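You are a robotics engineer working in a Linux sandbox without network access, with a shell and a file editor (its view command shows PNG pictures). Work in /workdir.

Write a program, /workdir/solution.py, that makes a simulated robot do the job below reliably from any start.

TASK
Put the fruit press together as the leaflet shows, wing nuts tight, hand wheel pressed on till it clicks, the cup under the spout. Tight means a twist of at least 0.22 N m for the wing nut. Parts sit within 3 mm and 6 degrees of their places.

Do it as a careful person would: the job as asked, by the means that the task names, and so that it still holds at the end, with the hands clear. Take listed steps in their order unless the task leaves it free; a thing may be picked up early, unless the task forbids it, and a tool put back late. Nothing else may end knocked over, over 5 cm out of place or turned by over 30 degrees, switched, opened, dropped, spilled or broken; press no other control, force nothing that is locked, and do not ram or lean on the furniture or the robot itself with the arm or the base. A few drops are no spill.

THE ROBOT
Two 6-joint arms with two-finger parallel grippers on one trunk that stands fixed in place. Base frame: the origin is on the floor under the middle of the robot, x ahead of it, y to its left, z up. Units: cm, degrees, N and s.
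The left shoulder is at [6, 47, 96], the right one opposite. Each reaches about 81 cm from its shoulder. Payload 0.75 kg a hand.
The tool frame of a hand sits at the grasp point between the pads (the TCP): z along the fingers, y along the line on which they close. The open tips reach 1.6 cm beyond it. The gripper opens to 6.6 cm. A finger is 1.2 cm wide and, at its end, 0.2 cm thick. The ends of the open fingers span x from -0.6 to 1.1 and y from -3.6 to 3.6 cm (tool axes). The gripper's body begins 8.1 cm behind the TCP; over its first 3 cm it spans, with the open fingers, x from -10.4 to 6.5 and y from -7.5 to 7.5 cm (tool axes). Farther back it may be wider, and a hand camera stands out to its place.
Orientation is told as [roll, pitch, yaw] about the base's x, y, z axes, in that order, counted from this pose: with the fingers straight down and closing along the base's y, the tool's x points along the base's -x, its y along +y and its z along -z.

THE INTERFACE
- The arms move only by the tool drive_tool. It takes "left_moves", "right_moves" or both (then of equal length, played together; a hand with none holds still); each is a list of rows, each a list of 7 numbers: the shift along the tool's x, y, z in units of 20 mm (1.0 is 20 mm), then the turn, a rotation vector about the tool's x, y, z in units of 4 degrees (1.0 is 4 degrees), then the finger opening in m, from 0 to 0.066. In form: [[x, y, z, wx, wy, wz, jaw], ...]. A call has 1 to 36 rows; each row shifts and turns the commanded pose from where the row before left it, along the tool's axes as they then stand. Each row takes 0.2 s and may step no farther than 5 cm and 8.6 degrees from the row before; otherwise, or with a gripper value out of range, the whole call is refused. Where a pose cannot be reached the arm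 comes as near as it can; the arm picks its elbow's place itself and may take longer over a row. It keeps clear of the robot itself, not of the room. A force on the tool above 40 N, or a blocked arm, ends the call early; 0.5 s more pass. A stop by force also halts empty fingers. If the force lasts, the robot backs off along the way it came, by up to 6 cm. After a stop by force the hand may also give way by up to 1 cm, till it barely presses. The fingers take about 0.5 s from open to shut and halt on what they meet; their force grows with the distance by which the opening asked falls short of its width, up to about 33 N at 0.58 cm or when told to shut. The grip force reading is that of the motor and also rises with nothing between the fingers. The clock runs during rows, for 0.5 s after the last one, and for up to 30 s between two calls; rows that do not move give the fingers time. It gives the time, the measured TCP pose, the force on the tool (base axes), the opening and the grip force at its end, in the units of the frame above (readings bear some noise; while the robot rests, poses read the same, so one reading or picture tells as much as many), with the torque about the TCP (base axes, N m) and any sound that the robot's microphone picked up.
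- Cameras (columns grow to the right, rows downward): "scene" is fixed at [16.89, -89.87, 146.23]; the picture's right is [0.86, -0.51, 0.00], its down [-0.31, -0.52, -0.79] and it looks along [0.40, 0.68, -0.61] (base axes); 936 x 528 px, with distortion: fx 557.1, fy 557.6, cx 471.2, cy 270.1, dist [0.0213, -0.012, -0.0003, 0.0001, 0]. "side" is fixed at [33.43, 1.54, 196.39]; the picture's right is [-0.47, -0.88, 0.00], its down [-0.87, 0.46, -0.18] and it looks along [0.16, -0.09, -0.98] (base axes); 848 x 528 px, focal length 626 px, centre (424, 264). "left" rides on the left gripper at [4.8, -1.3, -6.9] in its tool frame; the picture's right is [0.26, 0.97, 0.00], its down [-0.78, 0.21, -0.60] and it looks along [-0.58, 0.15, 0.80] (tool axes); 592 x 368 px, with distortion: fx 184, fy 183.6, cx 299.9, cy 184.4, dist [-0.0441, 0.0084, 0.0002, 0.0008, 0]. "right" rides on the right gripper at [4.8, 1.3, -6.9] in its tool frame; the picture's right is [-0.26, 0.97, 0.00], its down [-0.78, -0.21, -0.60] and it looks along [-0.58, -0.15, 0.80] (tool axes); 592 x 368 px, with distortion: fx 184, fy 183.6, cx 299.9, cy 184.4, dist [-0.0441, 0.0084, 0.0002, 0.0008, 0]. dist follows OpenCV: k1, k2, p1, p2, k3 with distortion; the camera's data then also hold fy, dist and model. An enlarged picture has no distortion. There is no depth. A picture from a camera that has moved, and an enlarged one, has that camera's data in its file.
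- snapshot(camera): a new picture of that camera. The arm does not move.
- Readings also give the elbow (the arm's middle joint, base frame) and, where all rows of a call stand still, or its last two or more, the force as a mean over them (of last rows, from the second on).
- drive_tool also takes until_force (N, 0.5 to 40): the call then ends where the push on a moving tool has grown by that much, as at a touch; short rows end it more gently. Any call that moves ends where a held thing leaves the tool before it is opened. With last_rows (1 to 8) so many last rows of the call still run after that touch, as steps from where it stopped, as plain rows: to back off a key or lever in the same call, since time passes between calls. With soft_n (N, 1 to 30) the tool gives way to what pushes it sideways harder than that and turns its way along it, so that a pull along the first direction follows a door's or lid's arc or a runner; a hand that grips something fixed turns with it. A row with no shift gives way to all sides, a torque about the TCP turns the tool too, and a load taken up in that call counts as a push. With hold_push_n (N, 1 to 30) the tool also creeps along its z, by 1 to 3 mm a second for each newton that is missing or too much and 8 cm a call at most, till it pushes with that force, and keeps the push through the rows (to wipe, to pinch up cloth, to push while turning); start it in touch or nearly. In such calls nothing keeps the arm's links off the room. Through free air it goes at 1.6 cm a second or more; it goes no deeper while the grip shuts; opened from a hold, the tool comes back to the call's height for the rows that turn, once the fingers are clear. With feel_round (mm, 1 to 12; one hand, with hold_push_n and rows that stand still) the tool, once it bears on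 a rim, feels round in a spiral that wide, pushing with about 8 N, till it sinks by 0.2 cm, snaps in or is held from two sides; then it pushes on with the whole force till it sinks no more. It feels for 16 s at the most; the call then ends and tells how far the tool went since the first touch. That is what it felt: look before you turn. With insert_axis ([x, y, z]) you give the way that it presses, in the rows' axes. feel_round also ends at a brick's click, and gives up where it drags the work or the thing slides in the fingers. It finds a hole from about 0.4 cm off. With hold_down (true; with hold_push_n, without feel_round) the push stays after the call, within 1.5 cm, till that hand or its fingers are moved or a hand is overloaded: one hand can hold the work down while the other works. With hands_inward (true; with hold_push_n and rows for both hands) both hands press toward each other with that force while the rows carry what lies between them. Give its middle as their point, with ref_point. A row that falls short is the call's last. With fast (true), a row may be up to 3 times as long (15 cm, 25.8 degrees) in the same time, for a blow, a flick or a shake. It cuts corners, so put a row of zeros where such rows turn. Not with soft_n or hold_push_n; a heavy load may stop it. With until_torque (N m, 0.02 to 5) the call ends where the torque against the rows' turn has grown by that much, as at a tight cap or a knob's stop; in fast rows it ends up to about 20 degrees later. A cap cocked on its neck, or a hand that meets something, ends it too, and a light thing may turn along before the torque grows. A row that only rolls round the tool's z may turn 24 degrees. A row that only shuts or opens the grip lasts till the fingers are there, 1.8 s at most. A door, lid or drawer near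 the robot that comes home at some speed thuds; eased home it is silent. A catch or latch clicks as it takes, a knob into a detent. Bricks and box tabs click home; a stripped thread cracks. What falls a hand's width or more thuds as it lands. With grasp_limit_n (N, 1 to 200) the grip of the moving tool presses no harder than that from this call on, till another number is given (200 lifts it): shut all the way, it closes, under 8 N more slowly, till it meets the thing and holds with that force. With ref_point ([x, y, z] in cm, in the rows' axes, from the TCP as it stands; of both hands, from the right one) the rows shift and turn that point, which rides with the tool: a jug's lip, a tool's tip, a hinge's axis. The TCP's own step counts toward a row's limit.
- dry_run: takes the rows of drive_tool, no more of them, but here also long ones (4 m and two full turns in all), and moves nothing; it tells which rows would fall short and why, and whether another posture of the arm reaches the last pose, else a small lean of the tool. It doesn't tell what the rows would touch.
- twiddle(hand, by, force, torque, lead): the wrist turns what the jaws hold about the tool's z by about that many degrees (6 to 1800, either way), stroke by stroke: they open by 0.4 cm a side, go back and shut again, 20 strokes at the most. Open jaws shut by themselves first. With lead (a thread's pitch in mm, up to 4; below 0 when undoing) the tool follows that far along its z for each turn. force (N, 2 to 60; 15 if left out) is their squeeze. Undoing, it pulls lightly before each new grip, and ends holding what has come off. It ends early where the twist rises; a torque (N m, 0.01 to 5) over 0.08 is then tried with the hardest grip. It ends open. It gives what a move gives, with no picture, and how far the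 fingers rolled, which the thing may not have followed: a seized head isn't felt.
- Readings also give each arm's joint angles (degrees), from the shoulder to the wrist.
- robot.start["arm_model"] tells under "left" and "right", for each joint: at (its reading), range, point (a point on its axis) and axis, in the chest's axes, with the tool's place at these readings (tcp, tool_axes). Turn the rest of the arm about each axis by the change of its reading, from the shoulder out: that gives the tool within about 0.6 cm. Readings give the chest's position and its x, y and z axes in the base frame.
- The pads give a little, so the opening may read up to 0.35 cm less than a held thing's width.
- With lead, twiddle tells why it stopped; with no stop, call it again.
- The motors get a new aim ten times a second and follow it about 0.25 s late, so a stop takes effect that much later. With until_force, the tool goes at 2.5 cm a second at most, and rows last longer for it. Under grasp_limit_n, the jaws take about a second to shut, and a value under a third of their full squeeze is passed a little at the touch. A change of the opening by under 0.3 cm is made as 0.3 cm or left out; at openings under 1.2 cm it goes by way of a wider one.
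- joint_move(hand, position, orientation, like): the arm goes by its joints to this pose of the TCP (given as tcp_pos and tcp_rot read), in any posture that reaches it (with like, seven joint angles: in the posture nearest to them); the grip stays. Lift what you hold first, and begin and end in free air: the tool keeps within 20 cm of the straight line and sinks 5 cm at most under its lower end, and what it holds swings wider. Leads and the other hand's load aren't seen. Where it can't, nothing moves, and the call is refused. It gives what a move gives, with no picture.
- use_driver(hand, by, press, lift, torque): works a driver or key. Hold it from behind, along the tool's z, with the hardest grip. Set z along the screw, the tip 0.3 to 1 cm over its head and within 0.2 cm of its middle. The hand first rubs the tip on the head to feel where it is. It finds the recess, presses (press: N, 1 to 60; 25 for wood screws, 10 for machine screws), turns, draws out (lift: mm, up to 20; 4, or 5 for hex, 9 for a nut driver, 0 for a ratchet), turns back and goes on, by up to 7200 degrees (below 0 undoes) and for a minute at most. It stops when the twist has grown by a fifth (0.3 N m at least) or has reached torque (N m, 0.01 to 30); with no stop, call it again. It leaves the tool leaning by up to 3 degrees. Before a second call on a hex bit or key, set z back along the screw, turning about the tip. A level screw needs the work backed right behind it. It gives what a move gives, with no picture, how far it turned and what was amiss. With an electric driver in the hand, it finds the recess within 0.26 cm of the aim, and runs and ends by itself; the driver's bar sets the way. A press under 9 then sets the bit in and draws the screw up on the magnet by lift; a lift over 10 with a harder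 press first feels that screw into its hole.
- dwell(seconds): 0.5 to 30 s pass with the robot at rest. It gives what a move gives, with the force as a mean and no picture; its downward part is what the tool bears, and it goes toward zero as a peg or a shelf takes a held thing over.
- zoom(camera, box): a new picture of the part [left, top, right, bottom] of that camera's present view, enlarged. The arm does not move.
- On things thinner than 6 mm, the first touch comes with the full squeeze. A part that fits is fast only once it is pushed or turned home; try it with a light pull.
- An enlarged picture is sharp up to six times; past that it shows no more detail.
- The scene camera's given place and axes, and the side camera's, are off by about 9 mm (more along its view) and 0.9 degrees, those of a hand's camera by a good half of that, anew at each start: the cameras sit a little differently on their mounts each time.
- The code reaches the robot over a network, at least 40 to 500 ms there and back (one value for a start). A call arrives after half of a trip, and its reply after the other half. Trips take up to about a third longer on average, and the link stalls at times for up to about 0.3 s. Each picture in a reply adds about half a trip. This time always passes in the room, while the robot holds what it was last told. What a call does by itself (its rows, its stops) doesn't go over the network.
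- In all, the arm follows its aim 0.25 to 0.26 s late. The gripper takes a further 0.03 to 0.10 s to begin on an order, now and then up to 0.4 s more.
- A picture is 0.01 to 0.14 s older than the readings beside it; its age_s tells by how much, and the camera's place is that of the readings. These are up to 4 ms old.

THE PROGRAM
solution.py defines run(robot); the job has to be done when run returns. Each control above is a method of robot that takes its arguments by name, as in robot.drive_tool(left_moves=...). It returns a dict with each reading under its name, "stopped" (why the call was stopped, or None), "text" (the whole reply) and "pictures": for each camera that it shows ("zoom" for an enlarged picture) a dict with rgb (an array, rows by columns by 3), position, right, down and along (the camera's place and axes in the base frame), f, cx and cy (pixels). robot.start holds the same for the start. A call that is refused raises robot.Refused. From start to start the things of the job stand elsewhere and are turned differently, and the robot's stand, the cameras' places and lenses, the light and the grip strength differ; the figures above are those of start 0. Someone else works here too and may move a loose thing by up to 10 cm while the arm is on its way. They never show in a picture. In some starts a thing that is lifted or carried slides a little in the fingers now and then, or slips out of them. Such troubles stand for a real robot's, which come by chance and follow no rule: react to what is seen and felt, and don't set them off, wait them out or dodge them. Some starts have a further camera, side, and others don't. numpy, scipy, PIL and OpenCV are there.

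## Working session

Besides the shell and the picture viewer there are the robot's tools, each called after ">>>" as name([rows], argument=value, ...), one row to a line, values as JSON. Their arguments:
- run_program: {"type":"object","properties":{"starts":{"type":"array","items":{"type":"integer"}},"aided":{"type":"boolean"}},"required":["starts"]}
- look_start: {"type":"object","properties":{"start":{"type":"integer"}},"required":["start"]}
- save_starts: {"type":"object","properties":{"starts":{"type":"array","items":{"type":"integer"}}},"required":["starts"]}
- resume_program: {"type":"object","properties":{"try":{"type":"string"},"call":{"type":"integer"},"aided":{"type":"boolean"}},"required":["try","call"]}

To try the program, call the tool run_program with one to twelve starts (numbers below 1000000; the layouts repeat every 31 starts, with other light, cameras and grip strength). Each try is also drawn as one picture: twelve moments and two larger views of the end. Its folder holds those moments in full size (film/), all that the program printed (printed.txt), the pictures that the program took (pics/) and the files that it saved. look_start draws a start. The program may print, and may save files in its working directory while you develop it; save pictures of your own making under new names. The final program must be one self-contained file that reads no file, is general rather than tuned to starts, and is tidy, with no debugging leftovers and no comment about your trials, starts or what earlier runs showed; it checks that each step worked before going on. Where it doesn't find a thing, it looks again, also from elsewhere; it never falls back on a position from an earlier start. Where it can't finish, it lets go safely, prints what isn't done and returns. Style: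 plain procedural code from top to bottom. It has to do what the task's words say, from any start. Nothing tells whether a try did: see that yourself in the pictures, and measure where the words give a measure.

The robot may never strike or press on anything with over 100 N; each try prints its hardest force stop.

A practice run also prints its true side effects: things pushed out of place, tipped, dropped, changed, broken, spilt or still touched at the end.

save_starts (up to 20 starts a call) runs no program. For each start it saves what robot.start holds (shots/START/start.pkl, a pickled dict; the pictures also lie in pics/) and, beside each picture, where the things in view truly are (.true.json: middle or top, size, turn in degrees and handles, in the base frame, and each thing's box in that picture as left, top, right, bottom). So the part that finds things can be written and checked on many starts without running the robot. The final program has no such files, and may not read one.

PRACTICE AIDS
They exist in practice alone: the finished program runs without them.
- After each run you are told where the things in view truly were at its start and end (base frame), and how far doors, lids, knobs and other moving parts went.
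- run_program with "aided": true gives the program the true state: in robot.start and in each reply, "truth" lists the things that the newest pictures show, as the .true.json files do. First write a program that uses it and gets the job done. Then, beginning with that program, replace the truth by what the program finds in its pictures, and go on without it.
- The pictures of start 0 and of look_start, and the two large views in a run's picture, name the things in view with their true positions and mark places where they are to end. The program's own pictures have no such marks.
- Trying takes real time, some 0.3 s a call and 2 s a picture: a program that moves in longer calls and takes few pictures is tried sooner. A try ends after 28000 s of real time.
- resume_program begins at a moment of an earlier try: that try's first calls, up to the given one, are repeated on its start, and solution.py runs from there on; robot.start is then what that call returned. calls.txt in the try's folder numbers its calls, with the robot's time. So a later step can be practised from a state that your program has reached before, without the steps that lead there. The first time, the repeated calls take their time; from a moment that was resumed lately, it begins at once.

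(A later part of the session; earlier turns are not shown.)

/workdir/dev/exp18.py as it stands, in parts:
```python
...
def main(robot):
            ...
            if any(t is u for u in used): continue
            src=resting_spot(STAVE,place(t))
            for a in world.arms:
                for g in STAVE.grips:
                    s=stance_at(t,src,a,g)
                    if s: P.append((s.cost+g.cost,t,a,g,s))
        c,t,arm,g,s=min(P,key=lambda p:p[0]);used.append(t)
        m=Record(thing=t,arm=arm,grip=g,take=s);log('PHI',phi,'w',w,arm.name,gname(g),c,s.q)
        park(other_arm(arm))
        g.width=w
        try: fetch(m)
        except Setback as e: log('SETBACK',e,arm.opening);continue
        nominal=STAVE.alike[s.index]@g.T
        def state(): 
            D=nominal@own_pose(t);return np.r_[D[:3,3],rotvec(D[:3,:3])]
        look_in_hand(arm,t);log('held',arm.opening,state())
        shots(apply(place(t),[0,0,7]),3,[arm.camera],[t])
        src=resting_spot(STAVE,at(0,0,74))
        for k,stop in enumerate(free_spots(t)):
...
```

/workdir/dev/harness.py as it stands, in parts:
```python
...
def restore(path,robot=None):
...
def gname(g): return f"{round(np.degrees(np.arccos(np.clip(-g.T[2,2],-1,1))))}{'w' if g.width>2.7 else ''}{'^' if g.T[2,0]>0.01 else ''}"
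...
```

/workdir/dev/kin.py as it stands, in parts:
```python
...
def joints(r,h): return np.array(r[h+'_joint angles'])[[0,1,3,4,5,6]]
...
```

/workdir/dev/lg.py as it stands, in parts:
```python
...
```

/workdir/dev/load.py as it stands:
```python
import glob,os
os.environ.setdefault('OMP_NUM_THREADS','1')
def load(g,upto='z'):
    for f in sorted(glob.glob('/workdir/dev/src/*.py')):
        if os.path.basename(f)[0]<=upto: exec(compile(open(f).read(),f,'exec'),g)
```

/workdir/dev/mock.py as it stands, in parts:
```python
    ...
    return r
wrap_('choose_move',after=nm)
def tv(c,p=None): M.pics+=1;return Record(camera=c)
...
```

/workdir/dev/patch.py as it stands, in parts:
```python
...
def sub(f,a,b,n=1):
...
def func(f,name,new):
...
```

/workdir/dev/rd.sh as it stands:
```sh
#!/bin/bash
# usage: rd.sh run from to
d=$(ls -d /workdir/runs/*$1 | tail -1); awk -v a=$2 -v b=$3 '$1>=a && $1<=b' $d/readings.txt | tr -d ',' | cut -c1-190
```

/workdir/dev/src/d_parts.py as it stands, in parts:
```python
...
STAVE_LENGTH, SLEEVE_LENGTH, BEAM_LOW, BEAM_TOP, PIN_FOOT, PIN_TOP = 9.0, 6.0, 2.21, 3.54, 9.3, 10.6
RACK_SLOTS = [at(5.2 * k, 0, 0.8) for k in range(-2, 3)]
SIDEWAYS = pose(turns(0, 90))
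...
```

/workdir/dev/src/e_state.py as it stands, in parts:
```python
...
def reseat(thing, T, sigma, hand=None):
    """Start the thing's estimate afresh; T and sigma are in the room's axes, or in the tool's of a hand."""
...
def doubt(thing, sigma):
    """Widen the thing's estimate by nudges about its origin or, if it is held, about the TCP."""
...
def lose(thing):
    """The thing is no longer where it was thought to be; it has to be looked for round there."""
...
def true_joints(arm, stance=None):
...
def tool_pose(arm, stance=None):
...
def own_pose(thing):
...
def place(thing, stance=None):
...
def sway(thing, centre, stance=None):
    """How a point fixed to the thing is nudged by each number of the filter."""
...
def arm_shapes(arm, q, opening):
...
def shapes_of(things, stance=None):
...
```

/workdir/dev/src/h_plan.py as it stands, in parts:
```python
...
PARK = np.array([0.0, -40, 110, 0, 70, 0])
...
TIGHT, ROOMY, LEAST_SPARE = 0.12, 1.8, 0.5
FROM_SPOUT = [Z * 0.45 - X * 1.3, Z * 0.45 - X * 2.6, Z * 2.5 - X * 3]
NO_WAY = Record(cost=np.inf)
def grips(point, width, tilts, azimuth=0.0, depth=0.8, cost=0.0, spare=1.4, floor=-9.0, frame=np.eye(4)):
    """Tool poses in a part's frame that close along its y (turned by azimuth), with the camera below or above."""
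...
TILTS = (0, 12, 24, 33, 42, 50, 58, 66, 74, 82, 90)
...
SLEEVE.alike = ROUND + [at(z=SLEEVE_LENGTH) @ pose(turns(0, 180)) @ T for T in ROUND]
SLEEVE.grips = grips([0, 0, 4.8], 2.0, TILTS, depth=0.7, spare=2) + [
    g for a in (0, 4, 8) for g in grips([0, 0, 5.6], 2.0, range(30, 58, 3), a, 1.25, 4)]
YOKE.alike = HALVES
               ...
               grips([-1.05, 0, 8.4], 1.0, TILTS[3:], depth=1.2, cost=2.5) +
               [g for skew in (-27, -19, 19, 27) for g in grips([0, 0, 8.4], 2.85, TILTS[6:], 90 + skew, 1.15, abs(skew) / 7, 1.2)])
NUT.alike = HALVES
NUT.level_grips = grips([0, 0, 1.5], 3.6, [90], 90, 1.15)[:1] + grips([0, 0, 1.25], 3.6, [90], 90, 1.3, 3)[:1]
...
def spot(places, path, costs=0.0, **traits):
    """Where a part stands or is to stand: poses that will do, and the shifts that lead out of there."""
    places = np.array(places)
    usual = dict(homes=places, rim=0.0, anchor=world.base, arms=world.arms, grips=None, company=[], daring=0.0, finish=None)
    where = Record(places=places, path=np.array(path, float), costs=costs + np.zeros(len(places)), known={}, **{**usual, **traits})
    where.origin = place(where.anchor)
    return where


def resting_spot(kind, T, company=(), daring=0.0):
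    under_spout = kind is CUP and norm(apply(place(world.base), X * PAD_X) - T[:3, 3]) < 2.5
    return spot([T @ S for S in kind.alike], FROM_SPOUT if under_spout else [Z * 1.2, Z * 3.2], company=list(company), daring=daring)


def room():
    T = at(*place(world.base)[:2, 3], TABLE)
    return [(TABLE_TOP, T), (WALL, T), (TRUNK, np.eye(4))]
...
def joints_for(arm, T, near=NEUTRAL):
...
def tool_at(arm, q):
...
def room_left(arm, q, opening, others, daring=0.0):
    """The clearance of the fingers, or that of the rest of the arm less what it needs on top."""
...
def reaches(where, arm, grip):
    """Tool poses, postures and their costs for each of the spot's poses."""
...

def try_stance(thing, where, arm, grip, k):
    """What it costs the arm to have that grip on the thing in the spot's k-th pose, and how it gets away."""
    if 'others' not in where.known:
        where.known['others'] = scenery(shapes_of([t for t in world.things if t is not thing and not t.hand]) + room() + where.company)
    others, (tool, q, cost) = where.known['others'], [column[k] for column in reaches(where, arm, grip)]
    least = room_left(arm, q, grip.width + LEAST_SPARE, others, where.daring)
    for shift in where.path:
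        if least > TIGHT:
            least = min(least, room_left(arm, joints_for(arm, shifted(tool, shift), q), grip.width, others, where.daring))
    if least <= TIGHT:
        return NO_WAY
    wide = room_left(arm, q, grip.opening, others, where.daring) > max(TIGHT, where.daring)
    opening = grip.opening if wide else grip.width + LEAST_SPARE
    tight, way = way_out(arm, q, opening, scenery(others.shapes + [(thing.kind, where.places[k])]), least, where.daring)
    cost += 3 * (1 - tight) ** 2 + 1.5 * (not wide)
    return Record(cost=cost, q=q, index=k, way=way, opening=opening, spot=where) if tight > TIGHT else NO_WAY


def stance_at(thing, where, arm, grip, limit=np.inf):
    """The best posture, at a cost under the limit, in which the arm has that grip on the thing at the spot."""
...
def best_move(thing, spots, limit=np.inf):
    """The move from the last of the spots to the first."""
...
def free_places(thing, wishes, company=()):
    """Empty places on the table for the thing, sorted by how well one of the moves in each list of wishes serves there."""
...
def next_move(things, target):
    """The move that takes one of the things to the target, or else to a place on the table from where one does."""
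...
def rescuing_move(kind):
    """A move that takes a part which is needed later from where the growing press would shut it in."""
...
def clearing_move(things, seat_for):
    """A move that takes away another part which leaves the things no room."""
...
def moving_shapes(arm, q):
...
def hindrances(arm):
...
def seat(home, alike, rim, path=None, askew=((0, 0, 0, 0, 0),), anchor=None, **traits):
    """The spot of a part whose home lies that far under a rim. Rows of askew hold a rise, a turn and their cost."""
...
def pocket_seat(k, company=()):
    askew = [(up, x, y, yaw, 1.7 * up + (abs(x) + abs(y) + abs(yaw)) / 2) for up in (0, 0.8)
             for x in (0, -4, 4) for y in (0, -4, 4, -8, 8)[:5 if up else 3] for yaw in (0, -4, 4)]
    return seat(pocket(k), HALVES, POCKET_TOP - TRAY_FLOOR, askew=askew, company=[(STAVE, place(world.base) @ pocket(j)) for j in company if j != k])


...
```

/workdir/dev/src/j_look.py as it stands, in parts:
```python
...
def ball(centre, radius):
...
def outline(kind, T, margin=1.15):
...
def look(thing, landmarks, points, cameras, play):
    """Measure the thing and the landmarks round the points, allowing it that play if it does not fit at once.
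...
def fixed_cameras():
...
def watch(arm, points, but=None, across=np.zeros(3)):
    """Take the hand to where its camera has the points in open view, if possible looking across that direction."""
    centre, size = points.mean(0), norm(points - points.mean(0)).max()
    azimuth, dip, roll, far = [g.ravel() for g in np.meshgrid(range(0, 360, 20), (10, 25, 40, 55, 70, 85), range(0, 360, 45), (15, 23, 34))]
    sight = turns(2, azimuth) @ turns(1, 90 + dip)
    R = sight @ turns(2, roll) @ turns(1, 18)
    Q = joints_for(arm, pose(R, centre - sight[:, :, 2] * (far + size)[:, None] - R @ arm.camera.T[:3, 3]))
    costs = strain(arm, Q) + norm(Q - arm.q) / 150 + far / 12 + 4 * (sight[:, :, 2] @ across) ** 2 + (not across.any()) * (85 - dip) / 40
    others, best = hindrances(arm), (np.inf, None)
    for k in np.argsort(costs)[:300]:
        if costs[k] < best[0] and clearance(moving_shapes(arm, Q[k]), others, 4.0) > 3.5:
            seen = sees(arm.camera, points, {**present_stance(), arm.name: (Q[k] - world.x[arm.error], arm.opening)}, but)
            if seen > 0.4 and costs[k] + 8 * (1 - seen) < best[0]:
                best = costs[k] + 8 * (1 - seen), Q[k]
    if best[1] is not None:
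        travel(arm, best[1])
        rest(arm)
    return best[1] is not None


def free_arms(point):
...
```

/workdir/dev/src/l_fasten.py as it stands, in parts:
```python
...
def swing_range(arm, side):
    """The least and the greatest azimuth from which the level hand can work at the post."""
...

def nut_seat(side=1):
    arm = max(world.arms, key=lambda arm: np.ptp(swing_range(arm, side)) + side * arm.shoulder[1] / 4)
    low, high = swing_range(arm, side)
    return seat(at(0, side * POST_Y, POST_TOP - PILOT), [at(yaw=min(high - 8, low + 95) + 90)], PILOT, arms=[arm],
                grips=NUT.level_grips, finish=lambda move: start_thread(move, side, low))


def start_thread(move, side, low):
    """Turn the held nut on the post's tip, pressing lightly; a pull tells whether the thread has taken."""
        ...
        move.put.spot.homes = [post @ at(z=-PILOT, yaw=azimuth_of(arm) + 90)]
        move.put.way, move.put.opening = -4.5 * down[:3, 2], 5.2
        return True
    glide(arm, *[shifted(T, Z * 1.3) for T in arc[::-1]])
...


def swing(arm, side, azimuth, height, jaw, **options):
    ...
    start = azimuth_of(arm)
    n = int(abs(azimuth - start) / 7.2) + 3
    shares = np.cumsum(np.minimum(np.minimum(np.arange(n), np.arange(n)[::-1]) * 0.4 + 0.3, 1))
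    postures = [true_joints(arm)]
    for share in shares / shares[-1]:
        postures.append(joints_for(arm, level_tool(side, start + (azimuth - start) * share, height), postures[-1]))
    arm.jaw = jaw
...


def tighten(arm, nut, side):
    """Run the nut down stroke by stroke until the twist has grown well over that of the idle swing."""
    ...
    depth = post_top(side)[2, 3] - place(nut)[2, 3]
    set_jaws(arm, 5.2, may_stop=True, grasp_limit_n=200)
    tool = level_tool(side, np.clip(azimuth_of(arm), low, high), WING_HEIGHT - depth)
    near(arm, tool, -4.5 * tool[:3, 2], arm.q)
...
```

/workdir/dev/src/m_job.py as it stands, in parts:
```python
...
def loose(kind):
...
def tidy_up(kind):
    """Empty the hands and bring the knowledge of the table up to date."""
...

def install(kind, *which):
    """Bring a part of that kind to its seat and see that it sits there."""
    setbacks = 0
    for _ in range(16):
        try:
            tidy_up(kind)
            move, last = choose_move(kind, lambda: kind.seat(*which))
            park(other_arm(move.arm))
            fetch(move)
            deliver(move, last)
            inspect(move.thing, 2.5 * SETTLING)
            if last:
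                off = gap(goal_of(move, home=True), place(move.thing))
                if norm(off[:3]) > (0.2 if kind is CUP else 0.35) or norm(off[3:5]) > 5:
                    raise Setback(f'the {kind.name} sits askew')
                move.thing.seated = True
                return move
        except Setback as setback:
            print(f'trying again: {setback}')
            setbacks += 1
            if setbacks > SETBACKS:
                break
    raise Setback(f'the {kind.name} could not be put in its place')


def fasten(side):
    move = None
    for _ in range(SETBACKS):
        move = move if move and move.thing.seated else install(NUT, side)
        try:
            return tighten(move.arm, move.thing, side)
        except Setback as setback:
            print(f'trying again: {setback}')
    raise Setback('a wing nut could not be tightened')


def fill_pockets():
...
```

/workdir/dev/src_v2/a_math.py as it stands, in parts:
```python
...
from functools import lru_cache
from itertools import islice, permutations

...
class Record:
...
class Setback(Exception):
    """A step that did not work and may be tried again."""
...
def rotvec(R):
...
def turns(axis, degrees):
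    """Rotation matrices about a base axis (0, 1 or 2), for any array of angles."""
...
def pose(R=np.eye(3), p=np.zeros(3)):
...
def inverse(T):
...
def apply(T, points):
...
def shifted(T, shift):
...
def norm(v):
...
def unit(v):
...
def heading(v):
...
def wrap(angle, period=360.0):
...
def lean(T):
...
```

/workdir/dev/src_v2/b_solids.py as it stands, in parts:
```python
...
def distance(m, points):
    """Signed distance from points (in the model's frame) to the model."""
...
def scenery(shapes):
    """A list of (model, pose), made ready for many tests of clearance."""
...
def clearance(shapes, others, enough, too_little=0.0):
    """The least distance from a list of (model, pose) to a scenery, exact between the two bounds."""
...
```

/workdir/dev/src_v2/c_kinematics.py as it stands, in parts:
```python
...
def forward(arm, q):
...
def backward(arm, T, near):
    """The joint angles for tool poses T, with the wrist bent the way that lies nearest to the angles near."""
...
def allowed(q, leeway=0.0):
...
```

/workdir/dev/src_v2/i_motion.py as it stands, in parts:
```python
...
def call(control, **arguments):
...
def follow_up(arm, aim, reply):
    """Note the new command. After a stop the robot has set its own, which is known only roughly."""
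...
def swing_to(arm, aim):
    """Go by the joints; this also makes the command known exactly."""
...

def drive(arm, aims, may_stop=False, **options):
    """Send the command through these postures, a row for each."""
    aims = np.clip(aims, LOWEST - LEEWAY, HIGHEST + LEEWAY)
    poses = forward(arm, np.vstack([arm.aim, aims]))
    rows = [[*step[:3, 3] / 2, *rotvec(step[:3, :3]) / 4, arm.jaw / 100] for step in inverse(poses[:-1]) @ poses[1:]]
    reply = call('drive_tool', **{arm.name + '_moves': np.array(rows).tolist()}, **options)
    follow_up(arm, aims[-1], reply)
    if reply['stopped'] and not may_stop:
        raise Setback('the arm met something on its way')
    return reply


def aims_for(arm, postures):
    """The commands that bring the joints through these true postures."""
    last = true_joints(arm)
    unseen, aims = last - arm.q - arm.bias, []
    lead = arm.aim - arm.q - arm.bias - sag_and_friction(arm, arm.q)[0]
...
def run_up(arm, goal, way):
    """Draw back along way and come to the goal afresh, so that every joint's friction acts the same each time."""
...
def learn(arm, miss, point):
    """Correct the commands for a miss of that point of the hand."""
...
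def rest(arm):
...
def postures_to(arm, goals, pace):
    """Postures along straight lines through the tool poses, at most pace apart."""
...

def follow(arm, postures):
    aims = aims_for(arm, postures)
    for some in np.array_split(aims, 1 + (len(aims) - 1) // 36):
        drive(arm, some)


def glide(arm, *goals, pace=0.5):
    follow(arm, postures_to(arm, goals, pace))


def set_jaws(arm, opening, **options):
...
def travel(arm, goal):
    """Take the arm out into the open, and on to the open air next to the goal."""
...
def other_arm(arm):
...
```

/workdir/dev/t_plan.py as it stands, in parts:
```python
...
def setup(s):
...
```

```bash
cd /workdir/dev; cat > t_pock.py <<'E'
from t_plan import *
def nm(m):
    if m is NO_WAY: return '-'
    g=m.grip;y=g.T[:3,1];sk=wrap(heading(y),90)
    return f"{m.arm.name[0]}{gname(g)}{'/%.0f'%sk if abs(sk)>1 else ''}{'e%.1f'%g.cost if g.cost-abs(np.degrees(np.arccos(-g.T[2,2])))/45>0.9 else ''}:{m.cost:.0f}" + (f"a{m.put.spot.costs[m.put.index]:.0f}" if m.put.spot.costs[m.put.index] else '')
ALL=list(STAVE.grips);SQ=[g for g in ALL if abs(wrap(heading(g.T[:3,1]),90))<1]
for s in map(int,sys.argv[1:]):
    setup(s);world.things=[t for t in world.things if t.kind in (BASE,LEAFLET)];st=Record(kind=STAVE)
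    print(s,place(world.base)[:2,3])
    for name,G_ in (('all',ALL),('sq ',SQ)):
        STAVE.grips=G_
        print('  ',name,*[f'{k}:'+nm(best_move(st,[pocket_seat(k)],25)) for k in (0,9,1,8,2,7)],flush=True)
E
(python t_pock.py 0 7 19 26 17 > /tmp/a.txt &) ; python t_pock.py 10 2 8 9 3 4 1 22; sleep 20; cat /tmp/a.txt
```

```text
10 [55.  5.]
   all 0:l66w:4 9:l42w:2 1:r82w:4 8:l42w:2 2:l42:2 7:l50:2
   sq  0:l66w:4 9:l42w:2 1:r82w:4 8:l42w:2 2:l42:2 7:l50:2
2 [55. -5.]
   all 0:r42w:2 9:r66w:4 1:r42w:2 8:l82w:4 2:r50:2 7:r42:2
   sq  0:r42w:2 9:r66w:4 1:r42w:2 8:l82w:4 2:r50:2 7:r42:2
8 [ 55. -10.]
   all 0:r33w:2 9:r42w:2 1:r33w:2 8:r12e1.3:2 2:r42:2 7:r42:2
   sq  0:r33w:2 9:r42w:2 1:r33w:2 8:r12e1.3:2 2:r42:2 7:r42:2
9 [55.  0.]
   all 0:r58w:3 9:l58w:3 1:r50w:2 8:l50w:2 2:l42:2 7:r42:2
   sq  0:r58w:3 9:l58w:3 1:r50w:2 8:l50w:2 2:l42:2 7:r42:2
3 [50. -5.]
   all 0:r33w:2 9:r42w:2 1:r33w:2 8:r12e1.3:2 2:r42:2 7:r0w:1
   sq  0:r33w:2 9:r42w:2 1:r33w:2 8:r12e1.3:2 2:r42:2 7:r0w:1
4 [ 50. -10.]
   all 0:r24w:1 9:r12:1 1:r24w:1 8:r0w:2 2:r24w:2 7:r0w:1
   sq  0:r24w:1 9:r12:1 1:r24w:1 8:r0w:2 2:r24w:2 7:r0w:1
1 [50.  5.]
   all 0:l42w:2 9:l33w:2 1:l12e1.3:2 8:l33w:2 2:l0w:1 7:l42:2
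   sq  0:l42w:2 9:l33w:2 1:l12e1.3:2 8:l33w:2 2:l0w:1 7:l42:2
22 [50.  0.]
   all 0:r42w:2 9:l42w:2 1:r42w:2 8:l42w:2 2:l42:2 7:r42:2
   sq  0:r42w:2 9:l42w:2 1:r42w:2 8:l42w:2 2:l42:2 7:r42:2
0 [ 60. -10.]
   all 0:r42w:2 9:r66w:3 1:r42w:2 8:r58w^/27e5.1:7 2:r50:2 7:r42:2
   sq  0:r42w:2 9:r66w:3 1:r42w:2 8:r24^:10a5 2:r50:2 7:r42:2
7 [65.  5.]
   all 0:l82w/-27e5.7:7 9:l82we3.0:5 1:l82e2.8:13a6 8:l82we3.0:5 2:l42:2 7:l66w/27e5.3:7
   sq  0:- 9:l82we3.0:5 1:l82e2.8:13a6 8:l82we3.0:5 2:l42:2 7:r66^e2.5:8a4
19 [65.  0.]
   all 0:l74w/-27e5.5:18a9 9:r74w/27e5.5:18a9 1:l82e2.8:13a6 8:r82e2.8:13a6 2:l58:3 7:r58:3
   sq  0:- 9:- 1:l82e2.8:13a6 8:r82e2.8:13a6 2:l58:3 7:r58:3
26 [60. -5.]
   all 0:r58w:3 9:r82w/19e4.5:6 1:r50w:3 8:r58w^/27e5.1:11a4 2:l66^:3 7:r42:2
   sq  0:r58w:3 9:r66we2.7:10a4 1:r50w:3 8:r82e2.8:13a6 2:l66^:3 7:r42:2
17 [60.  5.]
   all 0:l82w/-19e4.5:6 9:l58w:3 1:l58w^/-27e5.1:11a4 8:l50w:3 2:l42:2 7:r66^:3
   sq  0:l66we2.7:10a4 9:l58w:3 1:l82e2.8:13a6 8:l50w:3 2:l42:2 7:r66^:3
```

```bash
cd /workdir/dev; python lg.py 048_start33 | head -12; ls /workdir/runs/048_start33 | tr '\n' ' '; grep -n "run_back" /workdir/runs/048_start33/readings.txt | grep -i stop | cut -c1-150
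```

```text
/workdir/runs/048_start33
[44] MOVE strainer left 50 cost 2.8 [38.57 31.62] direct idx 28
[84] MOVE stave right 66w cost 3.8 [49.66 -46.92] direct idx 1
[119] MOVE stave right 82w cost 3.5 [49.57 -41.72] direct idx 1
[155] MOVE stave right 50w cost 10.1 [49.31 -26.12] direct idx 115
[189] MOVE stave right 24 cost 7.3 [49.4 -31.32] direct idx 66
[223] TEXT drive_tool stopped in row 8 (right hand): the force on the tool passed its limit at 40 N 
[223] SAY the arm met something on its way
[225] SAY no arm can bring the stave to its place
[227] SAY no arm can bring the stave to its place
[229] SAY no arm can bring the stave to its place
[231] SAY no arm can bring the stave to its place
bad calls.txt ck_117.pkl ck_152.pkl ck_187.pkl ck_42.pkl ck_82.pkl film film.png log.txt pics printed.txt readings.txt solution.py views.pkl 145:223 503.2 glide<run_back<let_go<deliver<install r [57.48, -10.19, 90.22] [-0.5, -20.0, 38.2] F [1.5, 2.0, -0.2] [-0.01, 0.02, 0.01] 2.38 stopped i
```

```bash
cd /workdir/dev; ./rd.sh 048_start33 208 224 | cut -c1-170; python lg.py 048_start33 189 223 | cut -c1-170; cat > t_a.py <<'E'
from harness import *
restore('/workdir/runs/048_start33/ck_187.pkl')
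arm=world.arms[0];print(place(world.base)[:3,3],world.x[arm.error],world.x[arm.stand])
for l in open('/workdir/runs/048_start33/readings.txt'):
    w=l.replace(',','').replace('[',' ').replace(']',' ').split()
    if 218<=int(w[0])<=223:
        p=list(map(float,w[4:7]));r,pi,y=map(float,w[7:10]);T=pose(turns(2,y)@turns(1,pi)@turns(0,r)@FINGERS_DOWN,p)
        q=backward(arm,T,NEUTRAL);sh=arm_shapes(arm,q+world.x[arm.error],2.4)
        print(w[0],q,[(n,round(clearance([s],scenery(shapes_of([world.base])),5),1)) for n,s in zip(['fing','palm','mount','lens','fore'],sh)])
E
python t_a.py
```

```text
208 470.0 glide<deliver<install<fill_pockets r [58.17 -9.57 93.1] [-0.1 -20.9 37.7] F [3.3 3.0 1.9] [-0.09 0.02 0.01] 0.88 
209 472.7 run_up<settle<thread_in<deliver<install r [58.17 -9.51 91.66] [0.2 -20.5 37.5] F [10.2 7.4 0.2] [-0.08 0.03 -0.1] 0.88 
210 475.4 run_up<settle<thread_in<deliver<install r [57.92 -9.74 91.1] [0.1 -19.7 37.5] F [12.9 8.1 0.8] [-0.08 0.03 -0.05] 0.88 
211 478.2 run_up<settle<thread_in<deliver<install r [58.06 -9.8 91.77] [0.1 -20.1 37.4] F [9.6 7.5 0.8] [-0.02 0.05 -0.05] 0.88 
212 479.6 rest<look_at_seat<thread_in<deliver<install r [58.06 -9.82 91.57] [0.1 -20.0 37.4] F [3.7 2.6 -0.3] [-0.03 -0.05 -0.05] 0.88 
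214 483.1 run_up<settle<thread_in<deliver<install r [58.02 -9.72 91.0] [0.2 -19.9 37.4] F [12.8 8.4 -0.6] [-0.08 0.05 -0.04] 0.88 
215 485.8 run_up<settle<thread_in<deliver<install r [58.06 -9.73 91.46] [-0.3 -20.0 37.5] F [10.1 8.0 -0.3] [-0.06 0.08 -0.03] 0.88 
216 488.5 run_up<settle<thread_in<deliver<install r [58.07 -9.81 91.1] [-0.1 -19.6 37.9] F [11.4 8.8 -0.1] [-0.07 0.08 -0.07] 0.88 
217 491.3 run_up<settle<thread_in<deliver<install r [58.02 -9.63 91.35] [0.0 -19.9 37.4] F [10.8 7.8 0.8] [-0.05 0.03 -0.07] 0.88 
218 494.0 run_up<settle<thread_in<deliver<install r [58.14 -9.77 91.44] [0.1 -20.0 37.2] F [10.2 7.4 0.2] [-0.08 0.06 -0.08] 0.88 
219 496.7 run_up<peck<thread_in<deliver<install r [58.08 -9.8 89.69] [-0.3 -19.9 37.4] F [4.6 2.8 2.3] [-0.02 -0.02 -0.05] 0.88 
220 497.9 glide<lower<thread_in<deliver r [58.05 -9.82 89.07] [-0.3 -20.0 37.4] F [4.6 3.4 4.2] [-0.03 0.05 -0.02] 0.88 
221 499.2 rest<let_go<deliver<install<fill_pockets r [58.04 -9.86 89.12] [-0.3 -19.9 37.4] F [5.4 3.9 1.5] [0.0 0.16 0.03] 0.88 
222 500.7 set_jaws<let_go<deliver<install<fill_pockets r [58.06 -9.84 89.12] [-0.4 -20.0 37.5] F [6.3 3.0 1.2] [-0.08 0.04 -0.02] 2.38 
223 503.2 glide<run_back<let_go<deliver<install r [57.48 -10.19 90.22] [-0.5 -20.0 38.2] F [1.5 2.0 -0.2] [-0.01 0.02 0.01] 2.38 stopped in row 8 (right hand): the force 
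/workdir/runs/048_start33
[189] MOVE stave right 24 cost 7.3 [49.4 -31.32] direct idx 66
[200] held 0.88 [0.05 -0.21 -0.08 0.5 0.06 0.3 ]
[219] peck True [-0.05 0.05 0.04]
[220] lower [-0.04 0.06 0.66] [4.6, 3.4, 4.2]
[223] TEXT drive_tool stopped in row 8 (right hand): the force on the tool passed its limit at 40 N 
[223] SAY the arm met something on its way
[55.08 -5.18 73.99] [ 0.15 -0.33  0.36 -0.27 -0.5   1.94] [ 0.08 -0.05 -0.07]
218 [35.28 51.77 37.58  0.8  70.66 -2.07] [('fing', np.float64(0.9)), ('palm', np.float64(3.3)), ('mount', 5), ('lens', np.float64(2.7)), ('fore', 5)]
219 [35.4  51.74 40.96  0.41 67.4  -2.03] [('fing', np.float64(0.3)), ('palm', np.float64(1.8)), ('mount', 5), ('lens', np.float64(1.1)), ('fore', 5)]
220 [35.4  51.62 42.39  0.42 65.99 -2.05] [('fing', np.float64(0.3)), ('palm', np.float64(1.4)), ('mount', 5), ('lens', np.float64(0.5)), ('fore', 5)]
221 [35.38 51.61 42.29  0.42 66.2  -2.07] [('fing', np.float64(0.3)), ('palm', np.float64(1.4)), ('mount', 5), ('lens', np.float64(0.6)), ('fore', 5)]
222 [35.41 51.6  42.35  0.35 66.05 -2.11] [('fing', np.float64(0.3)), ('palm', np.float64(1.4)), ('mount', 5), ('lens', np.float64(0.6)), ('fore', 5)]
223 [35.41 48.98 45.21  0.5  65.81 -2.83] [('fing', np.float64(-0.1)), ('palm', np.float64(2.5)), ('mount', 5), ('lens', np.float64(1.9)), ('fore', 5)]
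```

```bash
cd /workdir/dev; rm -rf src_v3; cp -r src src_v3; cat > p1.py <<'E'
from patch import *
sub('a_','from itertools import islice, permutations','from itertools import groupby, islice, permutations')
func('i_','drive','''
def drive(arm, aims, may_stop=False, **options):
    """Send the command through these postures, a row for each, or more rows where the way is long."""
    path = [arm.aim]
    for aim in np.clip(aims, LOWEST - LEEWAY, HIGHEST + LEEWAY):
        step = gap(forward(arm, path[-1]), forward(arm, aim))
        path.extend(np.linspace(path[-1], aim, 2 + int(max(norm(step[:3]) / 4.6, norm(step[3:]) / 8)))[1:])
    for some in np.array_split(path[1:], 1 + (len(path) - 2) // 36):
        poses = forward(arm, np.vstack([arm.aim, some]))
        rows = [[*step[:3, 3] / 2, *rotvec(step[:3, :3]) / 4, arm.jaw / 100] for step in inverse(poses[:-1]) @ poses[1:]]
        reply = call('drive_tool', **{arm.name + '_moves': np.array(rows).tolist()}, **options)
        follow_up(arm, some[-1], reply)
        if reply['stopped'] and not may_stop:
            raise Setback('the arm met something on its way')
    return reply
''')
sub('i_','''def follow(arm, postures):
    aims = aims_for(arm, postures)
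    for some in np.array_split(aims, 1 + (len(aims) - 1) // 36):
        drive(arm, some)


''','')
sub('i_','follow(arm, postures_to(arm, goals, pace))','drive(arm, aims_for(arm, postures_to(arm, goals, pace)))')
func('i_','sweep','''
def easing(n):
    """Shares of a way for n rows that begin and end slowly."""
    shares = np.cumsum(np.minimum(np.minimum(np.arange(n), np.arange(n)[::-1]) * 0.4 + 0.3, 1))
    return shares / shares[-1]


def sweep(arm, stops):
    """Go through the postures by the joints. Rows can't steer a wrist that is nearly straight; there a joint move takes over."""
    postures, straight = [true_joints(arm)], []
    for leg, stop in enumerate(stops, 1):
        path = np.linspace(postures[-1], stop, 41)
        steps = np.array([gap(A, B) for A, B in zip(forward(arm, path[:-1]), forward(arm, path[1:]))])
        length = np.r_[0, np.cumsum(np.max([norm(steps[:, :3]) / 4.2, norm(steps[:, 3:]) / 7.2, np.abs(np.diff(path, axis=0)).max(1) / 12], 0))]
        for share in np.interp(easing(int(length[-1]) + 3) * length[-1], length, np.linspace(0, 1, 41)):
            postures.append(path[0] + (stop - path[0]) * share)
            straight.append(leg * (min(abs(postures[-2][4]), abs(postures[-1][4])) < 15))
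    arm.bias = np.zeros(6)
    for by_joints, group in groupby(zip(straight, aims_for(arm, postures[1:])), lambda pair: pair[0]):
        aims = [aim for _, aim in group]
        if by_joints:
            swing_to(arm, np.clip(aims[-1], LOWEST, HIGHEST))
        else:
            drive(arm, aims)
    if np.abs(true_joints(arm) - stops[-1]).max() > 20:
        arm.aim, arm.astray = arm.q, True
        raise Setback('the arm took another posture')
''')
sub('l_','''    n = int(abs(azimuth - start) / 7.2) + 3
    shares = np.cumsum(np.minimum(np.minimum(np.arange(n), np.arange(n)[::-1]) * 0.4 + 0.3, 1))
    postures = [true_joints(arm)]
    for share in shares / shares[-1]:
''','''    postures = [true_joints(arm)]
    for share in easing(int(abs(azimuth - start) / 7.2) + 3):
''')
# planning
func('h_','try_stance','''
def squeeze_cost(room):
    return 3 * (1 - room) ** 2 + 10 * max(0.45 - room, 0) if room > TIGHT else np.inf


def try_stance(thing, where, arm, grip, k):
    """What it costs the arm to have that grip on the thing in the spot's k-th pose, and how it gets away."""
    if 'others' not in where.known:
        where.known['others'] = scenery(shapes_of([t for t in world.things if t is not thing and not t.hand]) + room() + where.company)
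    others, (tool, q, cost) = where.known['others'], [column[k] for column in reaches(where, arm, grip)]
    least = room_left(arm, q, grip.width, others, where.daring)
    for shift in where.path:
        if least > TIGHT:
            least = min(least, room_left(arm, joints_for(arm, shifted(tool, shift), q), grip.width, others, where.daring))
    if least <= TIGHT:
        return NO_WAY
    stance = way_out(arm, q, grip, others, scenery([(thing.kind, where.places[k])]), least, where.daring)
    return Record(cost=cost + stance.cost, q=q, index=k, way=stance.way, opening=stance.opening, spot=where)
''')
func('h_','way_out','''
def way_out(arm, q, grip, others, own, least=1.0, daring=0.0):
    """The best opening and way for the hand to draw back from its own part, past the others."""
    T = tool_at(arm, q)
    best = Record(cost=np.inf, way=-4.5 * T[:3, 2], opening=grip.width + LEAST_SPARE)
    for opening, extra in ((grip.opening, 0), (grip.width + LEAST_SPARE, 1.5)):
        most = min(least, room_left(arm, q, opening, others, daring)) if extra + squeeze_cost(least) < best.cost else 0
        for way in (-T[:3, 2], unit(Z - T[:3, 2]), Z) if most > daring or extra else ():
            if extra + squeeze_cost(most) > best.cost - 0.3:
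                break
            back = joints_for(arm, shifted(T, np.outer([0.7, 1.5, 3, 4.5], way)), q)
            tight = most if allowed(back - world.x[arm.error]).all() and np.abs(back - q).max() < 35 else 0
            for posture in back:
                if tight > TIGHT:
                    tight = min(tight, room_left(arm, posture, opening, others, daring) + 0.05, room_left(arm, posture, opening, own, daring) + 0.25)
            if extra + squeeze_cost(tight) < best.cost - 0.1:
                best = Record(cost=extra + squeeze_cost(tight), way=way * 4.5, opening=opening)
    return best
''')
sub('h_',"1.15, abs(skew) / 7, 1.2)])\n","1.15, 9 + abs(skew) / 7, 1.2)] +\n               grips([0, -3.4, 0.5], 2.8, range(0, 49, 8), 90, 1.3, 3, floor=0.25, frame=inverse(STAVE.rests[1])))\n")
sub('h_',"""SLEEVE.grips = grips([0, 0, 4.8], 2.0, TILTS, depth=0.7, spare=2) + [
    g for a in (0, 4, 8) for g in grips([0, 0, 5.6], 2.0, range(30, 58, 3), a, 1.25, 4)]""",
"""SLEEVE.grips = (grips([0, 0, 4.8], 2.0, TILTS, depth=0.7, spare=2) +
                [g for a in (0, 4, 8) for g in grips([0, 0, 5.6], 2.0, range(30, 58, 3), a, 1.25, 4)] +
                grips([0, -1.8, 1.0], 2.0, range(0, 49, 8), 90, 1.0, 3, 2, floor=0.3, frame=inverse(SLEEVE.rests[1])))""")
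sub('h_',"rim=0.0, anchor=world.base,","rim=0.0, deep_enough=np.inf, anchor=world.base,")
func('h_','resting_spot','''
def resting_spot(kind, T, company=(), daring=0.0):
    under_spout = kind is CUP and norm(apply(place(world.base), X * PAD_X) - T[:3, 3]) < 2.5
    racks = [rack for rack in world.things if rack.kind is RACK and distance(RACK, apply(inverse(place(rack)), [apply(T, kind.middle) - Z * 3.5]))[0] < 0.7]
    traits = dict(anchor=racks[0], rim=RACK_DEPTH, deep_enough=0.85) if racks and kind is STAVE else {}
    return spot([T @ S for S in kind.alike], FROM_SPOUT if under_spout else [Z * 1.2, Z * 3.2], company=list(company), daring=daring, **traits)
''')
sub('d_',"RACK_SLOTS = [at(5.2 * k, 0, 0.8) for k in range(-2, 3)]","RACK_SLOTS, RACK_DEPTH = [at(5.2 * k, 0, 0.8) for k in range(-2, 3)], 1.73")
sub('h_',"POCKET_TOP - TRAY_FLOOR, askew=askew, company=","POCKET_TOP - TRAY_FLOOR, askew=askew, deep_enough=0.85,\n                company=")
# watching
sub('j_',"""    others, best = hindrances(arm), (np.inf, None)
""","""    mate = other_arm(arm)
    others, mates, best = hindrances(arm), scenery(arm_shapes(mate, true_joints(mate), mate.opening)), (np.inf, None)
""")
sub('j_',"if costs[k] < best[0] and clearance(moving_shapes(arm, Q[k]), others, 4.0) > 3.5:","if costs[k] < best[0] and all(clearance(moving_shapes(arm, Q[k]), near, room + 1) > room for near, room in ((mates, 6.5), (others, 3.5))):")
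E
python p1.py
cat > src/k_handle.py <<'E'


# ---------------------------------------------------------------- taking and setting parts

SLIDING = np.array([0.15, 0.02, 0.15, 0.4, 3, 0.4])
SHIFTING = np.array([0.5, 0.5, 0.1, 1, 1, 6])
SETTLING = np.array([0.1, 0.1, 0.1, 2, 2, 4])
SURE_ENOUGH = 0.06


def near(arm, T, way, posture):
    travel(arm, joints_for(arm, shifted(T, way), posture))
    rest(arm)


def settle(arm, goal, point, way, tolerance):
    """Come along way until the point (in the tool's frame) lies where the tool pose goal puts it; tells what is missing."""
    for attempt in range(5):
        run_up(arm, goal, way)
        miss = gap(tool_pose(arm) @ at(*point), goal @ at(*point))
        if attempt and -miss[:3] @ unit(way) > 0.7:
            break
        learn(arm, 0.85 * miss, apply(goal, point))
        if norm(miss[:3]) < tolerance:
            break
    return norm(miss[:3])


def grasp_pose(move):
    return place(move.thing) @ move.thing.kind.alike[move.take.index] @ move.grip.T


def look_at_fingers(arm, thing, play):
    """Measure a thing at or between the fingers, with the fixed cameras if the hand's own does not show it."""
    points = np.vstack([outline(thing.kind, place(thing)), ball(tool_pose(arm)[:3, 3], 2.5)])
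    seen = look(thing, [arm.fingers], points, [arm.camera], play)
    second = seen or look(thing, [arm.fingers], points, fixed_cameras(), play)
    return seen if second is None else second


def hold(arm, thing, grip):
    """The jaws have shut: the thing now lies between the pads, squared to them."""
    T = inverse(tool_pose(arm)) @ place(thing)
    slip = inverse(grip) @ inverse(T)
    reseat(thing, pose(rot(rotvec(slip[:3, :3]) * [1, 0, 1]), slip[:3, 3] * Y) @ T, np.zeros(6), arm)
    doubt(thing, [0.15, 0.06, 0.15, 1.5, 3, 1.5])
    arm.held, thing.seated = thing, False


def let_go(move, T, sigma=SETTLING):
    """Leave the held part, which will then have that pose, and draw the hand back."""
    arm, thing = move.arm, move.thing
    rest(arm)
    out = way_out(arm, true_joints(arm), move.grip, hindrances(arm), scenery(shapes_of([thing])), daring=0.3)
    reseat(thing, T, sigma)
    arm.held = None
    set_jaws(arm, out.opening)
    run_back(arm, out.way)


def run_back(arm, way):
    glide(arm, shifted(tool_pose(arm), way))
    rest(arm)


def grasp(move):
    arm, thing, way = move.arm, move.thing, move.take.way
    planned = place(thing)
    set_jaws(arm, move.take.opening)
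    near(arm, grasp_pose(move), way, move.take.q)
    for share in (0.6, 0):
        if look_at_fingers(arm, thing, SHIFTING) is False:
            lose(thing)
            raise Setback(f'the {thing.kind.name} is not where it was')
        if norm(gap(planned, place(thing))[:3]) > 2:
            raise Setback(f'the {thing.kind.name} has shifted')
        glide(arm, *[shifted(grasp_pose(move), way * part) for part in ((1, 0.75) if share else (0.2,))])
        if settle(arm, shifted(grasp_pose(move), way * share), np.zeros(3), way * 0.15, 0.3 if share else 0.2) > 0.7:
            run_back(arm, way * (1 - share))
            doubt(thing, SHIFTING)
            raise Setback(f'the fingers did not get round the {thing.kind.name}')
    set_jaws(arm, 0, grasp_limit_n=200)
    if abs(arm.opening - move.grip.width + 0.15) > 0.4:
        set_jaws(arm, move.take.opening)
        run_back(arm, way)
        lose(thing)
        raise Setback(f'the fingers missed the {thing.kind.name}')
    hold(arm, thing, thing.kind.alike[move.take.index] @ move.grip.T)
    arm.errand = move


def draw_out(move, path):
    """Lift the held part by these shifts; if it sticks, leave it where it is."""
    arm, start, before = move.arm, tool_pose(move.arm), place(move.thing)
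    drive(arm, aims_for(arm, postures_to(arm, [shifted(start, shift) for shift in path], 0.5)), True)
    if arm.astray and norm(gap(shifted(start, path[-1]), tool_pose(arm))[:3]) > 1 or tool_pose(arm)[2, 3] < start[2, 3] + path[-1][2] - 1.5:
        let_go(move, before, 2.5 * SETTLING)
        raise Setback(f'the {move.thing.kind.name} sticks')


def goal_of(move, shift=0.0, home=False):
    """Where the part is to be let go, or to come to rest, as things are now known."""
    where = move.put.spot
    T = (where.homes if home else where.places)[move.put.index] @ inverse(move.thing.kind.alike[move.take.index])
    return shifted(place(where.anchor) @ inverse(where.origin) @ T, shift)


def entry_of(move):
    """How far over its goal the part meets the rim."""
    return move.put.spot.rim - (goal_of(move) - goal_of(move, home=True))[2, 3]


def tool_for(move, shift=0.0):
    return goal_of(move, shift) @ inverse(own_pose(move.thing))


def foot_of(move):
    """The middle of the held part's underside, in the tool's frame."""
    return apply(own_pose(move.thing) @ move.thing.kind.alike[move.take.index], np.zeros(3))


def miss_of(move):
    """The shift from the held part's foot to its goal."""
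    return apply(tool_for(move), foot_of(move)) - apply(tool_pose(move.arm), foot_of(move))


def mouth_of(move):
    return apply(tool_for(move, Z * entry_of(move)), foot_of(move))


def widest_doubt(move):
    """The standard deviation of the held part's foot against its spot, as a vector the way it is greatest."""
    J = (sway(move.thing, mouth_of(move)) - sway(move.put.spot.anchor, mouth_of(move)))[:3] * [[1], [1], [0.6]]
    values, vectors = np.linalg.eigh(J @ world.P @ J.T)
    return vectors[:, -1] * np.sqrt(values[-1])


def look_at_seat(move, cameras):
    thing, anchor = move.thing, move.put.spot.anchor
    marks = [anchor] if anchor.kind is RACK else [world.base] + [t for t in world.things if t.kind is YOKE and t.seated]
    return look(thing, marks, np.vstack([outline(thing.kind, place(thing)), ball(mouth_of(move), 4)]), cameras, 3 * SLIDING)


def take_aim(move, wary):
    """Measure the part against its seat. The other hand's camera helps, from the sides where doubt is left."""
    helper = other_arm(move.arm)
    rest(move.arm)
    doubt(move.thing, SLIDING / 2)
    look_at_seat(move, [camera for camera in world.cameras if camera is not helper.camera or not parked(helper)])
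    for limit in (0 if wary else SURE_ENOUGH, SURE_ENOUGH):
        if norm(widest_doubt(move)) > limit and watch(helper, ball(mouth_of(move) + Z, 1.5), move.thing, unit(widest_doubt(move))):
            look_at_seat(move, [helper.camera])


def peck(move, scatter):
    """Dab the part at the rim, righting the aim each time, until it dips in."""
    arm, entry = move.arm, entry_of(move)
    depth = 0.6 if entry else 0.3
    for k in range(5 if scatter else 3):
        aside = scatter * np.array([np.cos(2.5 * k), np.sin(2.5 * k), 0]) * (k > 0)
        run_up(arm, tool_for(move, Z * (entry - depth) + aside), Z * (depth + 0.6))
        miss = miss_of(move)
        if -miss[2] < entry - 0.25 or entry < 0.5 and norm(miss[:2] + aside[:2]) < 0.08:
            return True
        learn(arm, np.r_[0.8 * (miss + aside)[:2], np.zeros(4)], apply(tool_pose(arm), foot_of(move)))
    return False


def lower(move):
    """Take the part down until it stands or sticks; tells whether it may be let go there."""
    entry = entry_of(move)
    for depth in np.unique([1.2, entry + 0.4, entry + 1.0, entry + 1.6]):
        glide(move.arm, tool_for(move, Z * (entry - depth)))
        sunk = entry + miss_of(move)[2]
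        if sunk < min(entry - 0.7, 0.55):
            return False
        if depth > entry and sunk > min(entry - 0.3, move.put.spot.deep_enough):
            return True
    return sunk > min(entry - 0.4, entry / 2)


def thread_in(move):
    """Bring the part from just over its rim down into its seat."""
    arm, where, entry = move.arm, move.put.spot, entry_of(move)
    way = 0.8 * unit(where.path[0])
    for attempt in range(5):
        settle(arm, tool_for(move, Z * (entry + 0.6)), foot_of(move), way, 0.3)
        take_aim(move, attempt % 2)
        settle(arm, tool_for(move, Z * (entry + 0.4)), foot_of(move), way, 0.15)
        if peck(move, 0.05 * attempt * bool(entry)) and (not entry or lower(move)) and (not where.finish or where.finish(move)):
            return
        draw_out(move, [Z * (entry + 0.8 + miss_of(move)[2])])
    raise Setback(f'the {move.thing.kind.name} did not go in')


def present_grip(move):
    """The grip as it has turned out."""
    T = inverse(own_pose(move.thing) @ move.thing.kind.alike[move.take.index])
    return Record(T=T, width=move.arm.opening + 0.12, opening=move.grip.opening + move.arm.opening + 0.12 - move.grip.width, cost=0.0)


def deliver(move, exact):
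    """Carry the held part to its spot and leave it there."""
    arm, thing, where = move.arm, move.thing, move.put.spot
    for attempt in range(3):
        stance = stance_at(thing, where, arm, present_grip(move), move.put.cost - 1 if attempt == 0 else np.inf)
        move.put = stance if stance.cost < np.inf else move.put
        near(arm, tool_for(move), where.path[-1] + Z, move.put.q)
        doubt(thing, SLIDING)
        look_at_seat(move, [arm.camera])
        q = joints_for(arm, tool_for(move), move.put.q)
        if allowed(q - world.x[arm.error], 1) and room_left(arm, q, arm.opening, hindrances(arm)) > -0.1 + 0.2 * (attempt == 0):
            break
    else:
        raise Setback(f'the {thing.kind.name} sits badly in the fingers')
    glide(arm, *[tool_for(move, shift) for shift in [where.path[-1] + Z, *where.path[::-1]] if norm(shift) > entry_of(move) + 0.9])
    if exact or where.rim:
        thread_in(move)
    else:
        settle(arm, tool_for(move, Z * 0.6), foot_of(move), Z * 0.8, 0.25)
        lower(move)
    let_go(move, goal_of(move, home=True))


def carry(move, exact):
    """Make the move. A part that is already on its way into the spot is only pushed on."""
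    park(other_arm(move.arm))
    grasp(move)
    miss, turn = miss_of(move), gap(tool_pose(move.arm), tool_for(move))[3:]
    if norm(miss[:2]) < 0.5 and norm(turn) < 20 and -miss[2] < entry_of(move) - 0.5 and not move.put.spot.finish and lower(move):
        return let_go(move, goal_of(move, home=True))
    draw_out(move, move.take.spot.path)
    look_at_fingers(move.arm, move.thing, 3 * SLIDING)
    deliver(move, exact)


def put_aside(arm):
    """Put what the hand holds back where it stood, or on a free place of the table."""
    errand = arm.errand
    move = Record(thing=arm.held, arm=arm, grip=present_grip(errand), cost=0.0, take=errand.take)
    source = errand.take.spot
    back = [source] if source.anchor.kind is RACK and source is not errand.put.spot else []
    arm.errand = move
    for stop in chain(back, islice(free_places(move.thing, [[move]]), 80)):
        move.put = stance_at(move.thing, stop, arm, move.grip)
        if move.put.cost < np.inf:
            return deliver(move, False)
    move.put = errand.put
    raise Setback(f'there is no place to put down the {move.thing.kind.name}')


def inspect(thing, play, closely=False):
    """Look at a thing that has been let go, from elsewhere too if it does not show. It is lost if it is not there."""
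    points, marks = outline(thing.kind, place(thing), 1.6), [world.base]
    seen = None if closely else look(thing, marks, points, world.cameras, play)
    for arm in free_arms(points[0]):
        if not seen and watch(arm, points[::5], thing, unit(world.random.normal(size=3)) * closely):
            seen = look(thing, marks, points, world.cameras if closely else [arm.camera], play)
    if seen is False:
        lose(thing)
        raise Setback(f'the {thing.kind.name} is not where it was put')
E
cat > p2.py <<'E'
from patch import *
sub('a_','import groupby,','import chain, groupby,')
func('i_','park','''
def parked(arm):
    return np.abs(arm.q - PARK).max() < 5


def park(arm):
    if not parked(arm):
        travel(arm, PARK + world.x[arm.error])
''')
sub('l_',"        move.put.way, move.put.opening = -4.5 * down[:3, 2], 5.2\n","")
func('m_','choose_move','''
def middle_of(thing):
    return apply(place(thing), thing.kind.middle)


def arrivals(kind, target):
    return [thing for thing in loose(kind) if norm(middle_of(thing) - apply(target.homes[0], kind.middle)) < 2.5]


def choose_move(kind, seat_for):
    """The next move toward seating a part of that kind, and whether it ends in the seat."""
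    target = seat_for()
    things = arrivals(kind, target) or loose(kind)
    move = rescuing_move(kind)
    move = next_move(things, target) if move is NO_WAY else move
    move = clearing_move(things, seat_for) if move is NO_WAY else move
    if move is NO_WAY:
        raise Setback(f'no arm can bring the {kind.name} to its place')
    return move, move.put.spot is target


def sits_well(thing, target):
    """Whether the thing is seen at home in its seat. A first look that speaks against it is checked from close by."""
    kind, expected = thing.kind, place(thing)
    for closely in (False, True):
        inspect(thing, 2.5 * SETTLING, closely)
        home = place(target.anchor) @ inverse(target.origin) @ target.homes[0]
        off, tilt = middle_of(thing) - apply(home, kind.middle), abs(wrap(lean(place(thing)), 180))
        if norm(off[:2]) < {CUP: 0.2, STAVE: 0.55}.get(kind, 0.35) and abs(off[2]) < 0.3 and tilt < (8 if kind is STAVE else 5):
            return True
        if not closely:
            reseat(thing, expected, 2 * SETTLING)
    return False
''')
func('m_','install','''
def install(kind, *which):
    """Bring a part of that kind to its seat and see that it sits there."""
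    setbacks = 0
    for _ in range(16):
        try:
            target = kind.seat(*which)
            for thing in arrivals(kind, target):
                if not thing.hand:
                    thing.seated = sits_well(thing, target)
                    if thing.seated:
                        return thing
                    print(f'trying again: the {kind.name} sits askew')
            tidy_up(kind)
            move, last = choose_move(kind, lambda: kind.seat(*which))
            carry(move, last)
            if not last:
                inspect(move.thing, 2.5 * SETTLING)
        except Setback as setback:
            print(f'trying again: {setback}')
            setbacks += 1
            if setbacks > SETBACKS:
                break
    raise Setback(f'the {kind.name} could not be put in its place')
''')
func('m_','fasten','''
def fasten(side):
    nut = None
    for _ in range(SETBACKS):
        nut = nut if nut and nut.seated else install(NUT, side)
        try:
            return tighten(nut_arm(side), nut, side)
        except Setback as setback:
            print(f'trying again: {setback}')
    raise Setback('a wing nut could not be tightened')
''')
sub('l_','''def nut_seat(side=1):
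    arm = max(world.arms, key=lambda arm: np.ptp(swing_range(arm, side)) + side * arm.shoulder[1] / 4)
''','''def nut_arm(side):
    return max(world.arms, key=lambda arm: np.ptp(swing_range(arm, side)) + side * arm.shoulder[1] / 4)


def nut_seat(side=1):
    arm = nut_arm(side)
''')
sub('l_',"    set_jaws(arm, 5.2, may_stop=True, grasp_limit_n=200)\n","    park(other_arm(arm))\n    set_jaws(arm, 5.2, may_stop=True, grasp_limit_n=200)\n")
E
python p2.py; grep -n "NO_WAY" src/h_plan.py | head -40
```

```text
11:NO_WAY = Record(cost=np.inf)
130:        return NO_WAY
137:    costs, best = reaches(where, arm, grip)[2], NO_WAY
190:    return (choices(thing, spots, limit) or [NO_WAY])[0]
217:    best = NO_WAY
221:        first = best_move(thing, [stop, source], limit - 5 - second.cost) if second is not NO_WAY else NO_WAY
222:        if first is not NO_WAY:
232:    sources, best = [(thing, resting_spot(thing.kind, place(thing))) for thing in things], NO_WAY
236:        if best is NO_WAY or count == 5 and best.cost > best_move(things[0], [target]).cost + 8:
248:        move = relay(thing, source, target, puts, np.inf, [(BUILT, place(world.base)), *kept_free]) if puts else NO_WAY
249:        if move is not NO_WAY:
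265:                if move is not NO_WAY:
267:    return NO_WAY
277:        if wish is not NO_WAY:
279:            if move is not NO_WAY:
281:    return NO_WAY
```

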